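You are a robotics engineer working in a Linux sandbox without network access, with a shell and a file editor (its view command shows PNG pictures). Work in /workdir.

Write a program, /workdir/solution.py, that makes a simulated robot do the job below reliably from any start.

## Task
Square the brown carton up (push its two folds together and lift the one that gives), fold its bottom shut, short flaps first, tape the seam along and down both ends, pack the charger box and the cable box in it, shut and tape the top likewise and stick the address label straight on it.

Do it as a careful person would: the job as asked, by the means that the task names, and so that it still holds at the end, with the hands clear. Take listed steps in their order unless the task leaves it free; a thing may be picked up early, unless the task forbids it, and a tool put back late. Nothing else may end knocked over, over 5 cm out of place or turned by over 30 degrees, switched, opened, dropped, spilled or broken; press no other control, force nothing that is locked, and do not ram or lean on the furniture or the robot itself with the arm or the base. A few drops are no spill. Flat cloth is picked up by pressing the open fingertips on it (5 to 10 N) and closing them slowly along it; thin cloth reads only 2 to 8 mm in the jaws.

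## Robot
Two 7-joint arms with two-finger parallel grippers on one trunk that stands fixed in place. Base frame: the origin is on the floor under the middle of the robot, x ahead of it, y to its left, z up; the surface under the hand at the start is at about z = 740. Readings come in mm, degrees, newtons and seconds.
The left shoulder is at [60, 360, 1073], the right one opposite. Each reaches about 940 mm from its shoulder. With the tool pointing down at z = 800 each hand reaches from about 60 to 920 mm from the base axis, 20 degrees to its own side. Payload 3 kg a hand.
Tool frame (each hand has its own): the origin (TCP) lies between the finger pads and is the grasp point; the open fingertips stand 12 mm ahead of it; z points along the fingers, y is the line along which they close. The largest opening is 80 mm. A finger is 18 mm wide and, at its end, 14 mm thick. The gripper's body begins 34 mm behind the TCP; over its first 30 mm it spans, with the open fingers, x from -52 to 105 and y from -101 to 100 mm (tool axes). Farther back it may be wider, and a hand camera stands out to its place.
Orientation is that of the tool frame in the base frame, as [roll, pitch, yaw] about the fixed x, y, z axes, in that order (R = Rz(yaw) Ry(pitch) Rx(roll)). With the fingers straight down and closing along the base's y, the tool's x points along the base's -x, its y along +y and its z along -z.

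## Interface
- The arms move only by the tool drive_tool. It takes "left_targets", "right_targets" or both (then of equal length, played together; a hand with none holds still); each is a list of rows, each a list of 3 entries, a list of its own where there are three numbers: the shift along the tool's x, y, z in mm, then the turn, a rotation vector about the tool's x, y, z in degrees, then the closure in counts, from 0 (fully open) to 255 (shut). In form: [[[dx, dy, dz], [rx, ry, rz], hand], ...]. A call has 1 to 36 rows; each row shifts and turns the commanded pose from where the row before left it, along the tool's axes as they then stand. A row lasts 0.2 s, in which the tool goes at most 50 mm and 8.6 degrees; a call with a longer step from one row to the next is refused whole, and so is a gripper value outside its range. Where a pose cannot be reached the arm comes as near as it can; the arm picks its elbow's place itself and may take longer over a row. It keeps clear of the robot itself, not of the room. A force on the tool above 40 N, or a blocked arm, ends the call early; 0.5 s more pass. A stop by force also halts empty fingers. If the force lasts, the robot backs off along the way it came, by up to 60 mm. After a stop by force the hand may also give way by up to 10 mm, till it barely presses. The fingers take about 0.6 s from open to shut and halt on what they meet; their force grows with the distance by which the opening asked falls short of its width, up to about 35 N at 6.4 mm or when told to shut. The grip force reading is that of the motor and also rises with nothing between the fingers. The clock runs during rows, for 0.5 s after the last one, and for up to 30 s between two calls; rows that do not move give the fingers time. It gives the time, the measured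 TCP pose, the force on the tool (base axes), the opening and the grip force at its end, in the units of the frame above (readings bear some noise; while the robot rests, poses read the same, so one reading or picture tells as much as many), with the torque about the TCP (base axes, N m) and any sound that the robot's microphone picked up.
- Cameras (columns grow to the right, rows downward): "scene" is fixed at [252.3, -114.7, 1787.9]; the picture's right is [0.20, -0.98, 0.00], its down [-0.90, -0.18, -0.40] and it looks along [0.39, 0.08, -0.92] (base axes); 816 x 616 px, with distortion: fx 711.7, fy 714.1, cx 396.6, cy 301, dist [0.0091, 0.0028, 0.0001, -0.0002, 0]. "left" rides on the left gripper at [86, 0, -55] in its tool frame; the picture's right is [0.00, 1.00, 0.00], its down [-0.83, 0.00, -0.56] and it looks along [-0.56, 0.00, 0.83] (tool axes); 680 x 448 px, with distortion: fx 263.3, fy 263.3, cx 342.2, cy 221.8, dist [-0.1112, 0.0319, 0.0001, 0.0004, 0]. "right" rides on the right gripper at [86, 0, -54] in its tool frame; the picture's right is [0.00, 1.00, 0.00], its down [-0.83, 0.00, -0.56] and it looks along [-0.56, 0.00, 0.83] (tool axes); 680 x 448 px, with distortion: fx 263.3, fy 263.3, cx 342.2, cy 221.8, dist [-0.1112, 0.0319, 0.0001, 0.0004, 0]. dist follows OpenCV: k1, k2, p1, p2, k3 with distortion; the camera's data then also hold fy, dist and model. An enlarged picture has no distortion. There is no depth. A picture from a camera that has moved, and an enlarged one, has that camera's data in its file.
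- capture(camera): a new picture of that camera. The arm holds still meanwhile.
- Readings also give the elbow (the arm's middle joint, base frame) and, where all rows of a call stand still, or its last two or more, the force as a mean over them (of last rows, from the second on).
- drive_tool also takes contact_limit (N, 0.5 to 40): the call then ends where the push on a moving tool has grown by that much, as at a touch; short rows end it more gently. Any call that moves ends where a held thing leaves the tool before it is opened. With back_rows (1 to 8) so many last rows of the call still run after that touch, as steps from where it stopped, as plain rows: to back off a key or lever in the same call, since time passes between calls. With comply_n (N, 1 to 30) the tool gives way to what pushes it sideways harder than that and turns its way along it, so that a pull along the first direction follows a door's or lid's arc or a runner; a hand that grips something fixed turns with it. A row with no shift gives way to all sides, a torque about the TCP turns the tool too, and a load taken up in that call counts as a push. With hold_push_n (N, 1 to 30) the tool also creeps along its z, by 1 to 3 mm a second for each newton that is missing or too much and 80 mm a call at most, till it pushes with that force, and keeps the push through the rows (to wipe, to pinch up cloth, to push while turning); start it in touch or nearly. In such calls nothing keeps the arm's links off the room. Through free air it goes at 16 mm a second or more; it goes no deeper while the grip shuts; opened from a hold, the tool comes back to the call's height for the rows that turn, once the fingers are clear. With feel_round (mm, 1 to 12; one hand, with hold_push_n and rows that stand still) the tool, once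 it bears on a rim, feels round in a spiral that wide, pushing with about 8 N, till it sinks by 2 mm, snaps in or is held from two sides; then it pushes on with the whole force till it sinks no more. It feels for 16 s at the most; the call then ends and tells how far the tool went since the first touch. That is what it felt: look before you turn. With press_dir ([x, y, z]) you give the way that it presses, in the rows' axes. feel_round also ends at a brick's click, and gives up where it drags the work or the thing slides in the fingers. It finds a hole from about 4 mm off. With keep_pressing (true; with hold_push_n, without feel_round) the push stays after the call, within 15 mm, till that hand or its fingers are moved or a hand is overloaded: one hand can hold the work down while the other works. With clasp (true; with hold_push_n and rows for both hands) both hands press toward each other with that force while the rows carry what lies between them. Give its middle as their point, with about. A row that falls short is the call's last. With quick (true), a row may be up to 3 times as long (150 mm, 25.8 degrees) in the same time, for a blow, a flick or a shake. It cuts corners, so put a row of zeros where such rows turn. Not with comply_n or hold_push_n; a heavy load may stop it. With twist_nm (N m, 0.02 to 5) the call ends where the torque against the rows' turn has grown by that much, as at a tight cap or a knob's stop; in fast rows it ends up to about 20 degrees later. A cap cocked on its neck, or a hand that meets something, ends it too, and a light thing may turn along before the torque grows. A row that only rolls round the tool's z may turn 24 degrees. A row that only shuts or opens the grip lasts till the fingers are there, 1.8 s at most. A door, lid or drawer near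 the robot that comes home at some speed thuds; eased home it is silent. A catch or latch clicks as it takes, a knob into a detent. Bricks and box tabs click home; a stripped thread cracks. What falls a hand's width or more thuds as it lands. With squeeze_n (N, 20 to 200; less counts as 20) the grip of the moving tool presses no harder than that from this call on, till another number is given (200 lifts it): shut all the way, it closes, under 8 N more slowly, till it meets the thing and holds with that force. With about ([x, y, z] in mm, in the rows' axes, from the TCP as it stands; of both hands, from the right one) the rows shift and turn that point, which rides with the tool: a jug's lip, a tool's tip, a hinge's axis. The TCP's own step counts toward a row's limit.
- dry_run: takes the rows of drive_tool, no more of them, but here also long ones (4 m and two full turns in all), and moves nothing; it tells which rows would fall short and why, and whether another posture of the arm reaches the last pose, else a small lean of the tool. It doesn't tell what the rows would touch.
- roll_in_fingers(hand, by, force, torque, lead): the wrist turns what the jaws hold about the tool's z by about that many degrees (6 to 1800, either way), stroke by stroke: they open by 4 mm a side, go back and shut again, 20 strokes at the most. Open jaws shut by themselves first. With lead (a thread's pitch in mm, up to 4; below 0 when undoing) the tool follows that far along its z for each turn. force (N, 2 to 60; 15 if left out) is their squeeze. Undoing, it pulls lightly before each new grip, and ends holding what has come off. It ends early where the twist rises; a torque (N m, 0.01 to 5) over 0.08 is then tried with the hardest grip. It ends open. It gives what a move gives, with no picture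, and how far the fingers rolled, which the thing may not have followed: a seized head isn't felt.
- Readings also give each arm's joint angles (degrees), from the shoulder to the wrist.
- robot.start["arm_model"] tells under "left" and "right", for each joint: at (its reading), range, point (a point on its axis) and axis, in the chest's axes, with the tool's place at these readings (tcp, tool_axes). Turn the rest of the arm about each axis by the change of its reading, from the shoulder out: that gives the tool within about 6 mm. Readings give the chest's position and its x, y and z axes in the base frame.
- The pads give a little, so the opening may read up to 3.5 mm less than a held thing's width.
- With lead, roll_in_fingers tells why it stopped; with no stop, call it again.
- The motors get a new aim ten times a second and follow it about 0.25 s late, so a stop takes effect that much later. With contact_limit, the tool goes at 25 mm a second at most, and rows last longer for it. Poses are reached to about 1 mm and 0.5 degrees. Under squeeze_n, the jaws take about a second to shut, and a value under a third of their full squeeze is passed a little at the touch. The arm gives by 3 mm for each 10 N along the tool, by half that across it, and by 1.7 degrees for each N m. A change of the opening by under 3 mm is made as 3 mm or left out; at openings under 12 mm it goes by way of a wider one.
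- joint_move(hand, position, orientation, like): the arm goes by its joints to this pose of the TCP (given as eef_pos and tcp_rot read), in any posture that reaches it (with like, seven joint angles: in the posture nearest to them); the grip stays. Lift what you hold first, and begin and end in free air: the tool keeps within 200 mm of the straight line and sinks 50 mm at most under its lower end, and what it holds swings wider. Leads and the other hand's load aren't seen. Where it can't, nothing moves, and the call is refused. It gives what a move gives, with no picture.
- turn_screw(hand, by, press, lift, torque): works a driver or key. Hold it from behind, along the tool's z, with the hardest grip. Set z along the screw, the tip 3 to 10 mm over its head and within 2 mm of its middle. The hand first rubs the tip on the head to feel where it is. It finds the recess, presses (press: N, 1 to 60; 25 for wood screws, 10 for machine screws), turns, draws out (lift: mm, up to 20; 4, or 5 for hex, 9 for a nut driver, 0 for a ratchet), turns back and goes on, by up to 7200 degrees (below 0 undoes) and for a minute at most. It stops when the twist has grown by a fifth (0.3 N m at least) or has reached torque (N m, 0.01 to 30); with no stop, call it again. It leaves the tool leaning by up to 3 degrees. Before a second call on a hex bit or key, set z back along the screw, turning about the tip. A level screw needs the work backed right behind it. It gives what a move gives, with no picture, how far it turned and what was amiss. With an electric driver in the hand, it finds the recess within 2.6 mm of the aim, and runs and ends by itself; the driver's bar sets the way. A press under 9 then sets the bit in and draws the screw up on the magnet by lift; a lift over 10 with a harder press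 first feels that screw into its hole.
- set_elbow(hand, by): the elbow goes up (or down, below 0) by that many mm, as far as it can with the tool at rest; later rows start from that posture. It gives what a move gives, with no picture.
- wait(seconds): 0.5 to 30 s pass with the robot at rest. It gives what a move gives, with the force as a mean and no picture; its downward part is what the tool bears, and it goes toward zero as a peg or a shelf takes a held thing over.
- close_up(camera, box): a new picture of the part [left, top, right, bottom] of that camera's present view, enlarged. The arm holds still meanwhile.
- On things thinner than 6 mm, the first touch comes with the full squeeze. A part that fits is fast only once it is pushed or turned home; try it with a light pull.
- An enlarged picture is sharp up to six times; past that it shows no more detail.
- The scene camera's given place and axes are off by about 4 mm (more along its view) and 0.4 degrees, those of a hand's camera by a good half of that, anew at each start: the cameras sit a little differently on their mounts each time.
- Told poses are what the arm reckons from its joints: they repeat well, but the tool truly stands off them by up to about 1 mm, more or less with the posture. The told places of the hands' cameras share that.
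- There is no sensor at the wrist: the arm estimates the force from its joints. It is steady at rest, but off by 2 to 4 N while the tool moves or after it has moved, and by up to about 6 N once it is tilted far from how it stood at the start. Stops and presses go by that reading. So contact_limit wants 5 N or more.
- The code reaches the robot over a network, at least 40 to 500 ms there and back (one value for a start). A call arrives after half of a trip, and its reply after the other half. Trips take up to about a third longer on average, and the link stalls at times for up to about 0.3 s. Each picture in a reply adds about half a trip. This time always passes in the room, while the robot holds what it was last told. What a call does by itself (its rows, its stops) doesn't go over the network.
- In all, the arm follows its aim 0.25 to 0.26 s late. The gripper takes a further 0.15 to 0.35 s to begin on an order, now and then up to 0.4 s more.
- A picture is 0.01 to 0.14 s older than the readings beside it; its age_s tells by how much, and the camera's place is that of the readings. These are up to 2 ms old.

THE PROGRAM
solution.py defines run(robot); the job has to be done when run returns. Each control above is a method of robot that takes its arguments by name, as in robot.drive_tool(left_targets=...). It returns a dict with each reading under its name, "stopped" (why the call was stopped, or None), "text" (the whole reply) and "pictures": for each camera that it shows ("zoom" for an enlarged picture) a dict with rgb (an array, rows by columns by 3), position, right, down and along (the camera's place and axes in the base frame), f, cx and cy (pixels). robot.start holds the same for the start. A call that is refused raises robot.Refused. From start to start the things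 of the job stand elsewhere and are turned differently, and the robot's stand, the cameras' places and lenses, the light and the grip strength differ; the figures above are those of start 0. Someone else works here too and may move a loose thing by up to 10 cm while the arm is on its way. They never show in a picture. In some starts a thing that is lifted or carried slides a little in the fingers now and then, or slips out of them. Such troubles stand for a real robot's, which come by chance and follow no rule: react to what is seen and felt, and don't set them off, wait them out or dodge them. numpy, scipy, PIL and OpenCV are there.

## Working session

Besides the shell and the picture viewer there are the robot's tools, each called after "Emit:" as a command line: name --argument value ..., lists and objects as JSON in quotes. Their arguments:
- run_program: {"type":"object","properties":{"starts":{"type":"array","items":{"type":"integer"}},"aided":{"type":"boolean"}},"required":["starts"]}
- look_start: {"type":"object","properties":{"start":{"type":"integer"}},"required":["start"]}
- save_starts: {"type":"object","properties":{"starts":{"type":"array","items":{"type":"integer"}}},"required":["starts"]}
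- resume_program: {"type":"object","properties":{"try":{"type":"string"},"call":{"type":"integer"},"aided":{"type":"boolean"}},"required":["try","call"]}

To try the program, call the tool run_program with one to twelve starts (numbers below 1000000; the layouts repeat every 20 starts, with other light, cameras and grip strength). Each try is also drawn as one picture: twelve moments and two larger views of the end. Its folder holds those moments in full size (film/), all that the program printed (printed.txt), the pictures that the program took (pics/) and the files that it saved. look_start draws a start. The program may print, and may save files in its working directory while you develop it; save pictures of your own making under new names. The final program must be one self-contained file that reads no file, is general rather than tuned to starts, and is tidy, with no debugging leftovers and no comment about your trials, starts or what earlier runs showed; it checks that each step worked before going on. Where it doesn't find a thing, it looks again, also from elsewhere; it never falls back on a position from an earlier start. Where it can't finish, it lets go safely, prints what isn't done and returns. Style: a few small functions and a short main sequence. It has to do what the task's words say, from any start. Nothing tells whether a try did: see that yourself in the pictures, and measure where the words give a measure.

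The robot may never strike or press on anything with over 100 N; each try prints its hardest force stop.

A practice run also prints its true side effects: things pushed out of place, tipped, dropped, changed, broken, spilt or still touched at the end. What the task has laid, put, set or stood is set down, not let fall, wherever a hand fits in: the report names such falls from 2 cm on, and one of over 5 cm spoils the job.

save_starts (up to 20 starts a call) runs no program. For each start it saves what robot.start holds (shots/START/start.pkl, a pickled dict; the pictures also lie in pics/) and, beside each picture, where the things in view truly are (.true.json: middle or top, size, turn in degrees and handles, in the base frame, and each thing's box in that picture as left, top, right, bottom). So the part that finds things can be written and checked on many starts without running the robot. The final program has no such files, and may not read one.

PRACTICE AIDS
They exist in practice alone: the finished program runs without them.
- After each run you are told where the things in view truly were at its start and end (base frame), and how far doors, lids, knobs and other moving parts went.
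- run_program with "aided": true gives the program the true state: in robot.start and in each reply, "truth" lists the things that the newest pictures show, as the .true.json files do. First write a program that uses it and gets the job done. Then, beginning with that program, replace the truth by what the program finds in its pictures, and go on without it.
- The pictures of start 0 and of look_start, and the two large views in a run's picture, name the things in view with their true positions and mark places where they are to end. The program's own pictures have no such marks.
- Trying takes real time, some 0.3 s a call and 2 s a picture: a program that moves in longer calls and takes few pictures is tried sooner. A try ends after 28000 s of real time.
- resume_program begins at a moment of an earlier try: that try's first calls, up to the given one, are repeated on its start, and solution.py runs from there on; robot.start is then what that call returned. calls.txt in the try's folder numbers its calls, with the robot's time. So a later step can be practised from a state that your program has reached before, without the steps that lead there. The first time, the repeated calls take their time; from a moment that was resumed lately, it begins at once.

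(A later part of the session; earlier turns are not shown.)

```bash
cd /workdir/dev; cat p/2_see.py; cat p/5_dev.py
```

```text
# ---------------------------------------------------------------- seeing

FINGER_ROW = 282  # below this row a hand's camera sees its own fingers
# For each kind of thing: its colour, the height to aim at, the distance and slant to look from.
KINDS = {'flat': ('card', 8, 470, 19), 'tube': ('card', 90, 470, 36), 'open': ('card', 50, 440, 19),
         'shut': ('card', 40, 400, 19), 'gun': ('red', 40, 370, 19), 'label': ('white', 75, 240, 19),
         'charger': ('blue', 25, 280, 19), 'cable': ('orange', 20, 280, 19)}
SHAPES = {'tube': [(90,), (50,), (10,)], 'gun': [(0,), (180,)],
          **dict.fromkeys(BOXES, [(0,), (90,), ON_END])}


def block(along, across, up):
    return np.array(list(itertools.product(along, across, up)), float)


def box_size(name, box):
    length, width, height = BOXES[name]
    if box.shape == ON_END:
        return height, width, length
    return (length, height, width) if box.tipped() else (length, width, height)


def outline(kind, place, middle):
    """The convex parts of a thing, each as its corners (along, across, up)."""
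    length, width, span, shape = HALF_LENGTH + CARD, HALF_WIDTH + CARD, LONG_HINGE + FLAP, place.shape
    if kind == 'flat':
        return [block((-170, 170), (-span + 1, span - 1), (0, 8))]
    if kind == 'tube':
        base = block((-length, length), (-span + 1, span - 1), [0])
        return [np.r_[base, base + [2 * HALF_WIDTH * cos(shape[0]), 0, 2 * width * sin(shape[0])]]]
    if kind == 'shut':
        return [block((-length, length), (-width, width), (0, middle + TOP_UP))]
    if kind == 'open':
        parts = [block((-length, length), (-width, width), (0, middle + SHORT_HINGE))]
        for angle, out, half, side, up in ((shape[0], Y, HALF_WIDTH, X * (HALF_LENGTH - CARD), LONG_HINGE),
                                           (shape[1], X, HALF_LENGTH, Y * (HALF_WIDTH - CARD), SHORT_HINGE)):
            parts += [np.array([on_flap(way * half + (middle + up) * Z + end * side, way, angle, radius, off)
                                for end, radius, off in block((-1, 1), (0, FLAP), (0, CARD))])
                      for way in (out, -out)]
        return parts
    if kind == 'gun':
        ring = np.array([heading(angle) for angle in range(0, 360, 12)])
        handle = ring[:, [2, 0, 1]] * [0, 11.3, 18] + [0, -16, 29]
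        hub = 35.5 * ring + [36, 8.5, 53]
        if place.tipped():
            return [part * [1, -1, 1] for part in (np.r_[handle - [149, 0, 5], handle - 26 * X], hub)]
        return [np.r_[handle - 152 * X, handle - 26 * X], hub]
    if kind == 'label':
        return [block((-LABEL_LENGTH / 2, LABEL_LENGTH / 2), (-LABEL_WIDTH / 2, LABEL_WIDTH / 2),
                      [middle + FEEDER_HEIGHT])]
    length, width, height = box_size(kind, place)
    return [block((-length / 2, length / 2), (-width / 2, width / 2), (middle, middle + height))]


class View:
    """A picture from a hand's camera, freed of distortion, with its colours told from the table's.

    Unless the table's tone is given, it is taken from the picture, and the part with the fingers is left out.
    """

    def __init__(self, picture, offset=0.0, tone=None):
        self.lens = np.array([[picture['f'], 0, picture['cx']], [0, picture['fy'], picture['cy']], [0, 0, 1]])
        self.eye = picture['position'] + offset
        self.axes = np.column_stack([picture['right'], picture['down'], picture['along']])
        rgb = cv2.undistort(picture['rgb'], self.lens, picture['dist'])[:None if tone else FINGER_ROW]
        r, g, b = cv2.split(np.log(cv2.GaussianBlur(rgb.astype(np.float32), (0, 0), 0.7) + 4))
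        table = b - r >= min(0.2, np.percentile(b - r, 90))
        self.tone = tone or [np.median(part[table]) for part in (r - g, b - g, g)]
        red, blue, light = (part - level for part, level in zip((r - g, b - g, g), self.tone))
        self.light, self.red = light, red
        clipped = rgb[..., 0] > 220
        self.masks = {'table': np.hypot(red, blue) < 0.13,
                      'card': (blue < -0.42) & (red < 0.76),
                      'red': (red > 0.62) & (red + 0.8 * blue > 0.42),
                      'orange': ((red > 0.6) | clipped & (blue < -0.64)) & (red + 0.8 * blue < 0.42),
                      'blue': blue - red > 0.3,
                      'white': (light > 0.3) & (blue < -0.08) & (blue > -0.4),
                      'shaded white': (light > 0.05) & (blue < -0.08) & (blue > -0.4)}

    def pixels(self, points):
        seen = (points - self.eye) @ self.axes @ self.lens.T
        return seen[..., :2] / np.maximum(seen[..., 2:], 1)

    def point(self, pixel, up):
        ray = self.axes @ np.linalg.solve(self.lens, [*pixel, 1])
        return self.eye + ray * (TABLE + up - self.eye[2]) / ray[2]

    def draw(self, place, parts):
        canvas = np.zeros(self.light.shape, np.uint8)
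        for part in parts:
            corners = self.pixels(place.at() + part @ np.array([place.u, place.v, Z]))
            hull = cv2.convexHull(np.round(16 * corners).astype(np.int32))
            cv2.fillConvexPoly(canvas, hull, 255, cv2.LINE_AA, 4)
        return canvas

    def silhouette(self, kind, place, middle):
        drawn = self.draw(place, outline(kind, place, middle))
        if kind == 'gun' and place.tipped():  # its grey side plate then lies on top
            return cv2.subtract(drawn, self.draw(place, [block((-39, 75), (-22, 32), [55])]))
        return drawn

    def sample(self, image, points):
        spots = self.pixels(points).astype(np.float32)
        return cv2.remap(image, spots, None, cv2.INTER_LINEAR, borderMode=cv2.BORDER_REPLICATE)

    def blobs(self, colour, join=True):
        """The largest patches of a colour, their holes filled; the gun's two red ones are joined."""
        mask = self.masks[colour].astype(np.uint8)
        solid = cv2.morphologyEx(mask, cv2.MORPH_OPEN, np.ones((3, 3)))
        if colour in ('blue', 'orange'):  # takes in the thin, pale rims round the print
            solid = (mask if colour == 'blue' else self.red > 0.5) & cv2.dilate(solid, np.ones((11, 11)))
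        if colour == 'card':
            solid = cv2.dilate(solid, cv2.getStructuringElement(cv2.MORPH_CROSS, (3, 3)))
        mask = cv2.morphologyEx(solid, cv2.MORPH_CLOSE, np.ones((5, 5)))
        contours = cv2.findContours(mask, cv2.RETR_EXTERNAL, cv2.CHAIN_APPROX_SIMPLE)[0]
        contours = sorted((c for c in contours if cv2.contourArea(c) > 150), key=cv2.contourArea, reverse=True)[:6]
        if colour not in ('card', 'red'):
            contours = [cv2.convexHull(contour) for contour in contours]
        blobs = [cv2.drawContours(np.zeros_like(mask), [contour], -1, 255, cv2.FILLED) for contour in contours]
        return [blobs[0] | blobs[1]] if colour == 'red' and join and len(blobs) > 1 else blobs

    def centre(self, patch, up):
        sums = cv2.moments(patch)
        return self.point(np.array([sums['m10'], sums['m01']]) / max(sums['m00'], 1), up)[:2]

    def support(self, kind, place, middle):
        """How many more pixels within the thing's outline at this place have its colour than the table's."""
        drawn = self.silhouette(kind, place, middle) > 127
        return self.masks[KINDS[kind][0]][drawn].sum() - self.masks['table'][drawn].sum()

    def has_inside(self, name, box, carton, floor):
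        """Whether a good part of a box shows within the walls of the open carton."""
        length, width, height = box_size(name, box)
        inside, lid = (self.draw(carton, [block((-a, a), (-b, b), [floor + height])]) > 127
                       for a, b in ((HALF_LENGTH, HALF_WIDTH), (width / 2, length / 2)))
        return (inside & self.masks[KINDS[name][0]] & (self.light > -1.1)).sum() > 0.35 * lid.sum()

    def find(self, kind, guess=Place(0, 0, 0), middle=0.0):
        """The place where the thing's outline best covers a patch of its colour, or None."""
        colour, up = KINDS[kind][:2]
        period = 360 if kind == 'gun' else 180

        def drawn(numbers):
            return self.silhouette(kind, Place(*numbers), middle)

        def misfit(numbers, blob):
            difference = cv2.blur(cv2.subtract(drawn(numbers), blob, dtype=cv2.CV_32F), (7, 7))
            return cv2.norm(difference, cv2.NORM_L2SQR) / cv2.norm(blob, cv2.NORM_L2SQR)

        def centred(spot, *angles):
            numbers = np.r_[spot, angles]
            for _ in range(3):
                numbers[:2] += np.clip(spot - self.centre(drawn(numbers), up + middle), -80, 80)
            return numbers

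        def refined(numbers, blob, sizes):
            free, fixed = np.split(numbers, [5 if colour == 'card' else 3])
            for size in sizes:
                free = minimize(lambda trial: misfit(np.r_[trial, fixed], blob), free, method='Nelder-Mead', options={
                    'initial_simplex': free + size * np.eye(len(free) + 1, len(free)),
                    'xatol': size / 20, 'fatol': 1, 'maxfev': 200}).x
            return misfit(np.r_[free, fixed], blob), (*free, *fixed)

        fits, blobs = [], self.blobs(colour) + (self.blobs('shaded white') if colour == 'white' else [])
        if colour in ('white', 'orange'):  # a piece of floor or tape may look right where the picture cuts it
            blobs = [blob for blob in blobs if blob.sum() == blob[1:-1, 1:-1].sum()]
        if colour == 'orange':  # and so may the tape that is drawn on the board at the back
            blobs = [blob for blob in blobs if self.centre(blob, up) @ [1, -0.2] < 830]
        shapes = SHAPES.get(kind, [guess.shape])
        if kind == 'open':
            shapes += [(angle, guess.shape[1]) for angle in (-40, 5, 55) if abs(angle - guess.shape[0]) > 25]
        for blob, shape in itertools.product(blobs, shapes):
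            spot = self.centre(blob, up + middle)
            starts = [centred(spot, guess.yaw + wrap(turn, period), *shape) for turn in range(0, period, 12)]
            costs = [misfit(start, blob) for start in starts]
            fits += [(*refined(starts[i], blob, (20, 6)), blob) for i in {0, *np.argsort(costs)[:6 if kind == 'gun' else 1]}
                     if costs[i] < 1]
        least, numbers, blob = min(fits, key=lambda fit: fit[0], default=(1, (), None))
        if least > 0.3:
            return None
        if colour == 'card':  # the tape roll may adjoin the patch
            blob = blob & cv2.dilate(drawn(numbers), np.ones((19, 19)))
        least, numbers = refined(numbers, blob, (4, 2))
        if least > 0.1:
            return None
        if kind == 'flat':
            return self.by_slits(Place(*numbers))
        return Place(*numbers) if kind in ('tube', 'gun') else Place(*numbers).facing(guess.yaw)

    def gun_on_edge(self):
        """The place of the roll of a gun that does not lie flat, u pointing away from the handle, or None."""
        for tape, red in itertools.product(self.blobs('orange'), self.blobs('red', join=False)):
            if np.any(red & cv2.dilate(tape, np.ones((31, 31)))) and (red & tape).sum() < red.sum() / 2:
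                handle = self.centre(red, 35)
                way = self.centre(tape, 95) - handle
                way /= np.hypot(*way)
                back = min((self.point(pixel, 75)[:2] - handle) @ way for pixel in np.argwhere(tape.T)[::5])
                return Place(*(handle + way * (back + 62)), np.degrees(np.arctan2(way[1], way[0])), *ON_EDGE)
        return None

    def by_slits(self, flat):
        """Turns the flat carton's u to the fold that gives: the dark slits between the flaps lie off the other way."""
        def light(slit):
            points = block(np.arange(-8, 9) + slit, np.r_[-112:-58:3, 60:114:3], [8]) @ [flat.u, flat.v, Z]
            return self.sample(self.light, (flat.at() + points).reshape(17, -1, 3)).mean(axis=1)

        return Place(flat.x, flat.y, flat.yaw + (0 if np.ptp(light(-30)) > np.ptp(light(30)) else 180))


def view_pose(hand, point, distance, slant=19, side=0):
    """A pose from which the hand's camera sees the point: from the robot, or turned to its own side."""
    lean = max(slant - 19, np.interp(reach(hand, point), [620, 820], [0, 18]))
    ahead = heading(-HANDS[hand] * side)
    eye = point + distance * (Z * cos(lean + 19) - ahead * sin(lean + 19))
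    return tool_pose(eye, ahead * sin(lean) - Z * cos(lean), -ahead, CAMERA)


def snap(arms, hand, close=False):
    picture = arms.robot.capture(camera=hand)['pictures'][hand]
    view = View(picture, arms.pose(hand)[1] @ arms.camera_offset[hand], arms.table_tone[hand] if close else None)
    arms.table_tone[hand] = view.tone
    return view


def look(arms, hand, kind, guess, middle=0.0, farther=0.0, side=0):
    _, up, distance, slant = KINDS[kind]
    with suppress(OutOfReach):
        arms.fly(**{hand: view_pose(hand, guess.at(up=up + middle), distance + farther, slant, side)})
    view = snap(arms, hand)
    return view.find(kind, guess, middle) or (view.gun_on_edge() if kind == 'gun' else None)


def locate(arms, hand, kind, guess, middle=0.0):
    """Finds a thing from close above; if it is not where it was, looks from farther off and from elsewhere."""
    farther = max(540 - KINDS[kind][2], 100)
    wider = [(guess, farther, 0), (guess, farther, 70)]
    wider += [(Place(x, y * HANDS[hand], guess.yaw, *guess.shape), farther, 0)
              for x, y in ((480, 300), (700, 300), (580, 0))]
    for _ in range(6):
        found = look(arms, hand, kind, guess, middle)
        close = found and found.distance(guess) < 45
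        while wider and not found:
            spot, farther, side = wider.pop(0)
            found = look(arms, hand, kind, spot, middle, farther, side)
        if not found:
            break
        guess = found
        if close:
            return guess
    raise Hitch(f'nothing of the kind "{kind}" is to be seen')


def confirm(arms, hands, kind, place, middle=0.0):
    """Makes sure, with the hands at a thing, that no other place nearby agrees better with what they see."""
    views = [snap(arms, hand, close=True) for hand in hands]
    nearby = [place.moved(far * heading(way)) for far in (30, 60, 90) for way in range(0, 360, 30)]
    here, *elsewhere = (sum(view.support(kind, spot, middle) for view in views) for spot in [place] + nearby)
    if here <= (0.9 if KINDS[kind][0] == 'card' else 0.7) * max(0, *elsewhere):
        raise Hitch(f'the "{kind}" thing is no longer where it was')


def survey(arms, seen):
    """Finds all five things roughly, with both hands' cameras."""
    found = {}
    for x, left, right in ((640, 110, -400), (740, 220, -300), (520, 30, -480)):
        arms.fly(left=view_pose('left', np.array([x, left, TABLE]), 540),
                 right=view_pose('right', np.array([x, right, TABLE]), 540))
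        views = {hand: snap(arms, hand) for hand in HANDS}
        for kind in ('flat', 'gun', 'label', 'charger', 'cable'):
            for hand in ('right', 'left') if kind in ('flat', 'gun') else HANDS:
                found[kind] = found.get(kind) or views[hand].find(kind)
        if all(found.values()):
            seen.update(found, carton=found['flat'], label=found['label'].facing(0))
            return arms.home('right')
    raise Hitch('not found: ' + ', '.join(kind for kind in found if not found[kind]))


def calibrate(arms, hand, flat):
    """Learns how the camera sits on its mount: its error turns with the hand, the carton stays."""
    places, turns = [], []
    for side in (100, 0):
        places.append(look(arms, hand, 'flat', flat, side=side))
        turns.append(arms.pose(hand)[1][:2, :2])
    if all(places):
        offset = np.linalg.solve(turns[0] - turns[1], (places[1].at() - places[0].at())[:2])
        if np.linalg.norm(offset) < 10:
            arms.camera_offset[hand][:2] += offset


def handle_angle(arms):
    """How far the held gun's handle has swung up toward the camera, judged by how wide it looks."""
    picture = arms.robot.capture(camera='right')['pictures']['right']
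    band = picture['rgb'][70:90, int(picture['cx'])::-1].astype(float)  # the half with the table behind it
    half = np.cumprod(band[..., 0] > 1.5 * band[..., 1:].max(axis=2), axis=1).sum(axis=1).mean()
    return np.degrees(np.arctan(0.64 - 0.145 * picture['f'] / max(half, 1)))


def tape_gaps(arms, carton, middle):
    """Looks from both ends, and counts how many of 20 spots on the seam and the end walls show no tape."""
    top, end, gaps = middle + TOP_UP, HALF_LENGTH + CARD, 0
    for way in (-1, 1):
        eye = carton.at(way * (end + 115), 0, top + 170)
        arms.fly(left=tool_pose(eye, -Z, way * X, CAMERA))
        view = snap(arms, 'left')
        spots = [(along, top) for along in range(5, 96, 15)] + [(end, top - down) for down in (16, 24, 32)]
        left, strip, right = view.sample(view.red, np.array(
            [[carton.at(way * along, across, up) for along, up in spots] for across in (48, 0, -48)]))
        gaps += np.sum(strip - (left + right) / 2 < 0.09)
    return gaps


# ---- DEV
import pickle, sys, traceback
LOG = open('log.txt', 'w')
def log(*a): print(*a, file=LOG, flush=True)
def num(arms): return arms.robot._n - 1 + BASE
TRUTH = {}
def track(arms, r):
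    for t in r.get('truth') or []:
        if isinstance(t, dict) and t.get('name') in ('charger box', 'cable box', 'red tape gun', 'address label', 'brown carton') and 'centre' in t:
            p = np.array(t['centre']); old = TRUTH.get(t['name'])
            if old is None or np.linalg.norm(p - old[0]) > (3 if 'carton' in t['name'] else 12) or abs(wrap(t.get('yaw', 0) - old[1])) > (2 if 'carton' in t['name'] else 8):
                log('   truth', t['name'], p.round().tolist(), t.get('yaw'), {k: v for k, v in t.items() if k in ('tilt',)} or ''); TRUTH[t['name']] = p, t.get('yaw', 0)
def snap(arms, hand, close=False):
    r = arms.robot.capture(camera=hand); picture = r['pictures'][hand]; track(arms, r)
    arms.shot = dict(pic=picture, offset=arms.pose(hand)[1] @ arms.camera_offset[hand], truth=r.get('truth'), tone=arms.table_tone[hand] if close else None)
    if not close: pickle.dump(arms.shot, open(f'look_{num(arms):03d}.pkl', 'wb'))
    view = View(picture, arms.shot['offset'], arms.shot['tone']); arms.table_tone[hand] = view.tone; view.shot = arms.shot
    return view
def confirm(arms, hands, kind, place, middle=0.0):
    views = [snap(arms, hand, close=True) for hand in hands]
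    nearby = [place.moved(far * heading(way)) for far in (30, 60, 90) for way in range(0, 360, 30)]
    here, *elsewhere = (sum(view.support(kind, spot, middle) for view in views) for spot in [place] + nearby)
    who = [f.name for f in traceback.extract_stack() if f.name not in ('close_in', 'confirm', 'grip_gun')][-1]
    pickle.dump(dict(shots=[v.shot for v in views], kind=kind, place=(place.x, place.y, place.yaw, *place.shape), middle=middle, who=who), open(f'conf_{num(arms):03d}.pkl', 'wb'))
    log(f'?{num(arms)} confirm {who} {kind} {here} {max(elsewhere)} ratio {here / max(1, *elsewhere):.2f}')
    if here <= (0.9 if KINDS[kind][0] == 'card' else 0.7) * max(0, *elsewhere):
        raise Hitch(f'the "{kind}" thing is no longer where it was')
LIMIT = 0.7
def _match(self, kind, place, middle=0.0):
    drawn = self.draw(place, outline(kind, place, middle)) > 127
    return max(((drawn & (blob > 0)).sum() / (drawn | (blob > 0)).sum() for blob in self.blobs(KINDS[kind][0])), default=0)
def look(arms, hand, kind, guess, middle=0.0, farther=0.0, side=0):
    _, up, distance, slant = KINDS[kind]
    with suppress(OutOfReach):
        arms.fly(**{hand: view_pose(hand, guess.at(up=up + middle), distance + farther, slant, side)})
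    v = snap(arms, hand); p = v.find(kind, guess, middle) or (v.gun_on_edge() if kind == 'gun' else None); n = num(arms)
    pickle.dump(dict(arms.shot, kind=kind, shape=guess.shape, yaw=guess.yaw, middle=middle, found=p and (p.x, p.y, p.yaw, *p.shape)), open(f'look_{n:03d}.pkl', 'wb'))
    log(f"@{n} t{arms.reply['clock']:.0f} {hand[0]} {kind}", 'NONE' if not p else ','.join(f'{a:.0f}' for a in (p.x, p.y, wrap(p.yaw), *p.shape)) + f' iou {_match(v, kind, p, middle):.2f}')
    return p
def logged(f, name):
    def g(*a, **k):
        r = f(*a, **k); log(' ', name, *[x for x in a if isinstance(x, str)], '->', np.round(r, 2) if isinstance(r, float) else r); return r
    return g
View.has_inside = logged(View.has_inside, 'inside')
tape_gaps, raise_gun, bear_down, Arms.lower = logged(tape_gaps, 'gaps'), logged(raise_gun, 'sag'), logged(bear_down, 'bear'), logged(Arms.lower, 'lower')
_cal = calibrate
def calibrate(arms, hand, flat):
    _cal(arms, hand, flat); log('  cal', hand, arms.camera_offset[hand].round(1))
_withdraw = Arms.withdraw
def withdraw(self):
    e = sys.exc_info()[1]
    log('HITCH', [f'{s.name}:{s.lineno}' for s in traceback.extract_tb(e.__traceback__)][1:4] if e else '', e); _withdraw(self)
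Arms.withdraw = withdraw
_drive = Arms.drive
def drive(self, rows, order):
    try:
        return _drive(self, rows, order)
    finally:
        f = [s for s in traceback.extract_stack() if s.name not in ('drive', 'move', 'both', 'fly', 'jaws', 'home', 'roll', 'g', 'lower', 'hold', 'close_in')][-1]
        r = self.reply
        print(f"#{num(self)} t{r['clock']:.0f} {f.name}:{f.lineno}", *[f"{h[0].upper()}{np.round(r[h + '_eef_pos']).astype(int).tolist()} F{np.round(r[h + '_force']).astype(int).tolist()} T{np.round(r[h + '_torque'], 1).tolist()} o{r[h + '_opening']:.1f} g{r[h + '_grip_force']:.0f} q{np.round(r[h + '_joint angles']).astype(int).tolist()}".replace(', ', ',') for h in (HANDS if f.name == 'lay_tape' else rows)],
              *[l for l in r['text'].split('\n') if l.startswith(('heard', 'stopped')) or 'short by' in l], file=LOG, flush=True)
        track(self, r)
Arms.drive = drive
BASE, STATE, STOP = 0, None, 99
def run(robot):
    arms, first, seen = Arms(robot), 0, {}
    if STATE:
        import base64
        first, seen, aim, arms.gap, arms.camera_offset, extra = pickle.loads(base64.b64decode(STATE))
        seen = {k: Place(*v) for k, v in seen.items()}; arms.aim.update(aim)
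        arms.table_tone = extra.get('tone') or {h: snap(arms, h).tone for h in HANDS}
        if extra.get('withdraw'): _withdraw(arms)
    track(arms, robot.start)
    for i, (name, step, *details) in list(enumerate(JOB))[first:STOP + 1]:
        pickle.dump((i, {k: (p.x, p.y, p.yaw, *p.shape) for k, p in seen.items()}, arms.aim, arms.gap, arms.camera_offset, {'tone': arms.table_tone}), open(f'state_{num(arms):03d}.pkl', 'wb'))
        log(f'== {i} {name} @{num(arms)}')
        if i == STOP: break
        if not attempt(arms, step, seen, *details):
            log('GAVE UP', name); print('GAVE UP', name); return
    log('DONE'); print('DONE')
```

```bash
cd /workdir/dev; cat t37.py; cat lg.sh; ls ../runs | tail -20; ls ../runs/072* | head -30
```

```text
from vtest import *
ims=[]
for f in sys.argv[1:]:
    r,n=f.split(':'); d=pickle.load(open(glob.glob(f'/workdir/runs/{r}*/look_{int(n):03d}.pkl')[0],'rb'))
    im=cv2.resize(d['pic']['rgb'][60:300,220:460,::-1],None,fx=1.6,fy=1.6,interpolation=cv2.INTER_CUBIC); cv2.putText(im,f[-7:],(5,20),0,.7,(0,0,255),2); ims.append(im)
ims+=[0*ims[0]]*(-len(ims)%4)
cv2.imwrite('/workdir/pics/m.png',np.vstack([np.hstack(ims[i:i+4]) for i in range(0,len(ims),4)]))
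#!/bin/bash
sed -E 's/ T\[[^]]*\]//g; s/ o[0-9.]+ g[0-9]+//g; s/ q\[[^]]*\]//g' "$@"
070_start408
070_start409
071_start330
071_start331
071_start332
071_start333
071_start334
071_start335
072_start330
072_start335
072_start336
072_start337
072_start338
072_start339
072_start340
072_start341
072_start342
072_start343
072_start344
072_start345
../runs/072_start330:
calls.txt
conf_014.pkl
conf_035.pkl
conf_071.pkl
conf_087.pkl
conf_102.pkl
conf_112.pkl
conf_124.pkl
conf_138.pkl
conf_149.pkl
conf_190.pkl
conf_200.pkl
conf_212.pkl
conf_218.pkl
conf_230.pkl
conf_241.pkl
conf_292.pkl
conf_302.pkl
conf_312.pkl
conf_346.pkl
conf_358.pkl
conf_364.pkl
conf_387.pkl
conf_398.pkl
conf_420.pkl
conf_432.pkl
conf_438.pkl
conf_450.pkl
conf_461.pkl
```

```bash
cd /workdir/dev; for s in 337 342; do echo == $s; grep -E "^(==|HITCH|@|  gaps|  sag|  bear)" ../runs/072_start$s/log.txt | awk '/== 9/{f=1} f' | cut -c1-140 | head -120; done
```

```text
== 337
== 9 plan @161
== 10 shutting and taping the bottom @161
@163 t369 l open 522,-34,-9,-39,180 iou 0.97
  bear left -> 3.75
@175 t400 r gun 690,-442,17,0 iou 0.95
  sag -> -0.67
  bear left -> 0.0
HITCH ['shut_and_tape:1227', 'lay_tape:1197', 'roll:1182'] practice drop
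@200 t455 r gun 803,-82,-171,90 iou 0.15
@202 t460 l open 521,-30,-9,52,97 iou 0.94
  bear right -> 1.93
@213 t482 l open 488,87,-9,57,105 iou 0.95
@216 t491 r gun 857,-86,178,90 iou 0.09
@218 t495 r gun 799,-81,178,90 iou 0.04
@220 t499 r gun 859,-85,178,90 iou 0.10
@222 t502 r gun 799,-81,178,90 iou 0.04
@224 t507 r gun 857,-85,177,90 iou 0.10
@226 t510 r gun 798,-81,177,90 iou 0.04
HITCH ['shut_and_tape:1217', 'recover_gun:1135', 'bring:757'] nothing of the kind "gun" is to be seen
@233 t522 r gun 806,-82,-171,90 iou 0.15
@235 t528 r gun 859,-86,178,90 iou 0.10
@237 t533 r gun 799,-82,178,90 iou 0.04
@239 t537 r gun 857,-85,178,90 iou 0.10
@241 t542 r gun 799,-81,177,90 iou 0.04
@243 t546 r gun 859,-85,178,90 iou 0.10
@245 t550 r gun 800,-81,178,90 iou 0.04
HITCH ['shut_and_tape:1217', 'recover_gun:1135', 'bring:757'] nothing of the kind "gun" is to be seen
@252 t565 r gun 806,-82,-171,90 iou 0.16
@254 t570 r gun 858,-85,178,90 iou 0.10
@256 t575 r gun 799,-81,178,90 iou 0.04
@258 t580 r gun 858,-85,178,90 iou 0.10
@260 t584 r gun 800,-81,178,90 iou 0.04
@262 t588 r gun 856,-85,178,90 iou 0.10
@264 t592 r gun 800,-82,178,90 iou 0.04
HITCH ['shut_and_tape:1217', 'recover_gun:1135', 'bring:757'] nothing of the kind "gun" is to be seen
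@271 t605 r gun 807,-81,-171,90 iou 0.16
@273 t610 r gun 853,-85,178,90 iou 0.09
@275 t615 r gun 855,-84,178,90 iou 0.10
@287 t647 r gun 521,-333,-168,0 iou 0.94
@289 t651 r gun 520,-333,-168,0 iou 0.94
@299 t676 r gun 545,-407,-78,0 iou 0.92
@309 t703 r gun 546,-407,1,0 iou 0.94
@311 t707 r gun 546,-407,0,0 iou 0.95
@325 t732 l open 487,87,-9,57,100 iou 0.95
  bear right -> 1.06
@335 t754 l open 522,-30,-9,56,106 iou 0.95
  gaps -> 15
  bear left -> 1.96
@350 t789 r gun 690,-440,18,0 iou 0.96
  sag -> -0.36
  bear left -> 0.0
HITCH ['shut_and_tape:1227', 'lay_tape:1197', 'roll:1182'] practice drop
@375 t843 r gun 816,-71,-170,90 iou 0.16
@377 t849 r gun 870,-76,177,90 iou 0.09
@379 t854 r gun 824,-71,177,90 iou 0.05
@381 t858 r gun 869,-76,177,90 iou 0.09
@383 t862 r gun 869,-76,178,90 iou 0.10
HITCH ['shut_and_tape:1217', 'recover_gun:1135', 'bring:760'] the right hand cannot reach
@395 t888 r gun 766,-130,173,90 iou 0.14
@397 t895 l open 507,-29,-12,51,76 iou 0.89
  bear right -> 2.1
@408 t920 l open 487,86,-10,57,101 iou 0.95
@411 t928 r gun 752,-125,163,90 iou 0.06
@422 t956 r gun 611,-351,-169,0 iou 0.91
@424 t960 r gun 611,-351,-169,0 iou 0.94
  bear right -> 8.56
@434 t976 r gun 585,-401,-169,0 iou 0.93
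@444 t1003 r gun 544,-408,-79,0 iou 0.92
@454 t1030 r gun 545,-408,1,0 iou 0.95
@456 t1034 r gun 545,-408,1,0 iou 0.94
@470 t1060 l open 487,87,-10,58,89 iou 0.95
  bear right -> 0.0
@479 t1081 l open 522,-30,-8,58,80 iou 0.95
  gaps -> 16
  bear left -> 1.48
@494 t1117 r gun 689,-437,18,0 iou 0.96
  sag -> -17.56
HITCH ['shut_and_tape:1225'] the tape gun has slipped in the jaws
@520 t1168 r gun 548,-411,1,0 iou 0.95
@522 t1174 r gun 549,-410,0,0 iou 0.95
@524 t1177 r gun 549,-410,1,0 iou 0.95
@537 t1202 l open 520,-26,-8,58,106 iou 0.95
  gaps -> 13
  bear left -> 1.34
@552 t1238 r gun 689,-434,19,0 iou 0.96
  sag -> -0.7
  bear left -> 0.0
  bear right -> 10.11
  bear left -> 3.78
  bear left -> 3.98
@593 t1334 l shut 523,-27,-8 iou 0.94
  gaps -> 10
HITCH ['shut_and_tape:1231'] the tape does not cover the seam and both ends
@606 t1359 l open 524,-28,-8,94,91 iou 0.96
  gaps -> 11
  bear left -> 2.24
@621 t1394 r gun 698,-430,20,0 iou 0.96
  sag -> -0.66
  bear left -> 1.12
  bear right -> 10.16
  bear left -> 3.72
  bear left -> 4.37
@664 t1492 l shut 527,-31,-7 iou 0.94
  gaps -> 10
HITCH ['shut_and_tape:1231'] the tape does not cover the seam and both ends
== 342
== 9 plan @135
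== 10 shutting and taping the bottom @135
@137 t366 l open 521,-32,-9,-42,183 iou 0.97
  bear left -> 2.18
@148 t398 r gun 667,-616,23,0 iou 0.95
  sag -> -0.78
  bear left -> 1.2
HITCH ['shut_and_tape:1227', 'lay_tape:1194', 'roll:1182'] practice drop
@173 t464 r gun 798,-92,-173,90 iou 0.17
@175 t469 l open 516,-29,-8,52,102 iou 0.95
  bear right -> 4.82
@188 t499 l open 488,87,-8,51,109 iou 0.96
@191 t508 r gun 799,-95,172,90 iou 0.05
HITCH ['shut_and_tape:1217', 'recover_gun:1135', 'bring:760'] the fingers do not get round the tape gun
@203 t537 r gun 724,-170,-172,90 iou 0.06
@205 t543 r gun 714,-172,-179,90 iou 0.05
@216 t574 r gun 597,-339,-167,0 iou 0.92
@218 t580 r gun 598,-340,-168,0 iou 0.96
@228 t610 r gun 548,-411,-77,0 iou 0.92
@238 t641 r gun 547,-410,1,0 iou 0.95
@240 t646 r gun 547,-410,1,0 iou 0.96
@254 t678 l open 487,87,-8,51,114 iou 0.96
  bear right -> 0.0
@263 t704 l open 521,-31,-8,53,110 iou 0.95
  gaps -> 18
  bear left -> 1.79
@278 t744 r gun 665,-616,24,0 iou 0.96
  sag -> -0.43
  bear left -> 0.0
HITCH ['shut_and_tape:1227', 'lay_tape:1194', 'roll:1182'] practice drop
@302 t809 r gun 836,-29,-159,90 iou 0.18
@304 t816 r gun 825,-29,-168,90 iou 0.07
HITCH ['shut_and_tape:1217', 'recover_gun:1135', 'bring:760'] the tape gun is not in the jaws
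@318 t851 r gun 794,-66,-163,0 iou 0.85
@320 t857 l open 459,-56,-24,51,103 iou 0.97
@322 t866 l open 460,-57,-24,49,126 iou 0.87
  bear right -> 4.56
@335 t902 l open 493,85,-16,53,99 iou 0.97
@338 t914 r gun 798,-66,-164,0 iou 0.93
  bear right -> 8.87
@348 t937 r gun 584,-396,-163,0 iou 0.94
@358 t967 r gun 551,-412,-72,0 iou 0.92
@368 t998 r gun 547,-408,1,0 iou 0.96
@370 t1003 r gun 547,-408,1,0 iou 0.96
@384 t1036 l open 493,85,-16,53,108 iou 0.96
  bear right -> 1.6
@394 t1062 l open 519,-30,-11,55,99 iou 0.97
  gaps -> 15
  bear left -> 2.24
@409 t1102 r gun 664,-614,25,0 iou 0.95
  sag -> -0.99
  bear left -> 0.95
  bear right -> 12.49
  bear left -> 4.2
  bear left -> 5.21
@451 t1217 l shut 523,-32,-11 iou 0.96
  gaps -> 11
HITCH ['shut_and_tape:1231'] the tape does not cover the seam and both ends
@464 t1246 l open 524,-31,-11,88,87 iou 0.97
  gaps -> 11
  bear left -> 3.75
@480 t1289 r gun 672,-610,27,0 iou 0.95
  sag -> -1.07
  bear left -> 0.0
  bear right -> 13.89
  bear left -> 4.42
  bear left -> 4.56
@522 t1406 l shut 531,-30,-11 iou 0.96
  gaps -> 8
HITCH ['shut_and_tape:1231'] the tape does not cover the seam and both ends
@535 t1434 l open 532,-31,-11,89,91 iou 0.97
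  gaps -> 8
  bear left -> 3.19
@551 t1478 r gun 677,-608,27,0 iou 0.94
  sag -> -0.98
  bear left -> 0.0
  bear right -> 18.03
  bear left -> 6.3
  bear left -> 5.99
@596 t1599 l shut 536,-29,-11 iou 0.96
  gaps -> 8
HITCH ['shut_and_tape:1231'] the tape does not cover the seam and both ends
@609 t1628 l open 538,-29,-10,95,100 iou 0.97
  gaps -> 8
  bear left -> 2.41
@624 t1668 r gun 682,-604,29,0 iou 0.94
  sag -> -0.98
  bear left -> 0.0
  bear right -> 13.24
  bear left -> 5.74
  bear left -> 4.37
@666 t1783 l shut 543,-29,-10 iou 0.96
  gaps -> 8
HITCH ['shut_and_tape:1231'] the tape does not cover the seam and both ends
@679 t1812 l open 544,-29,-10,94,89 iou 0.98
  gaps -> 8
  bear left -> 2.04
@695 t1854 r gun 686,-599,30,0 iou 0.94
  sag -> -1.12
  bear left -> 0.0
  bear right -> 17.0
  bear left -> 5.71
  bear left -> 5.63
@740 t1975 l shut 548,-25,-9 iou 0.96
  gaps -> 8
HITCH ['shut_and_tape:1231'] the tape does not cover the seam and both ends
```

```bash
cd /workdir/dev; ls ../runs/072_start337/look_{59,66}*; ls ../runs/072_start342/look_{45,52}*; python t37.py 072_start337:595 072_start337:597 072_start337:666 072_start337:668 072_start342:453 072_start342:455 072_start342:524 072_start342:526
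```

```text
../runs/072_start337/look_593.pkl
../runs/072_start337/look_595.pkl
../runs/072_start337/look_597.pkl
../runs/072_start337/look_664.pkl
../runs/072_start337/look_666.pkl
../runs/072_start337/look_668.pkl
../runs/072_start342/look_451.pkl
../runs/072_start342/look_453.pkl
../runs/072_start342/look_455.pkl
../runs/072_start342/look_522.pkl
../runs/072_start342/look_524.pkl
../runs/072_start342/look_526.pkl
```

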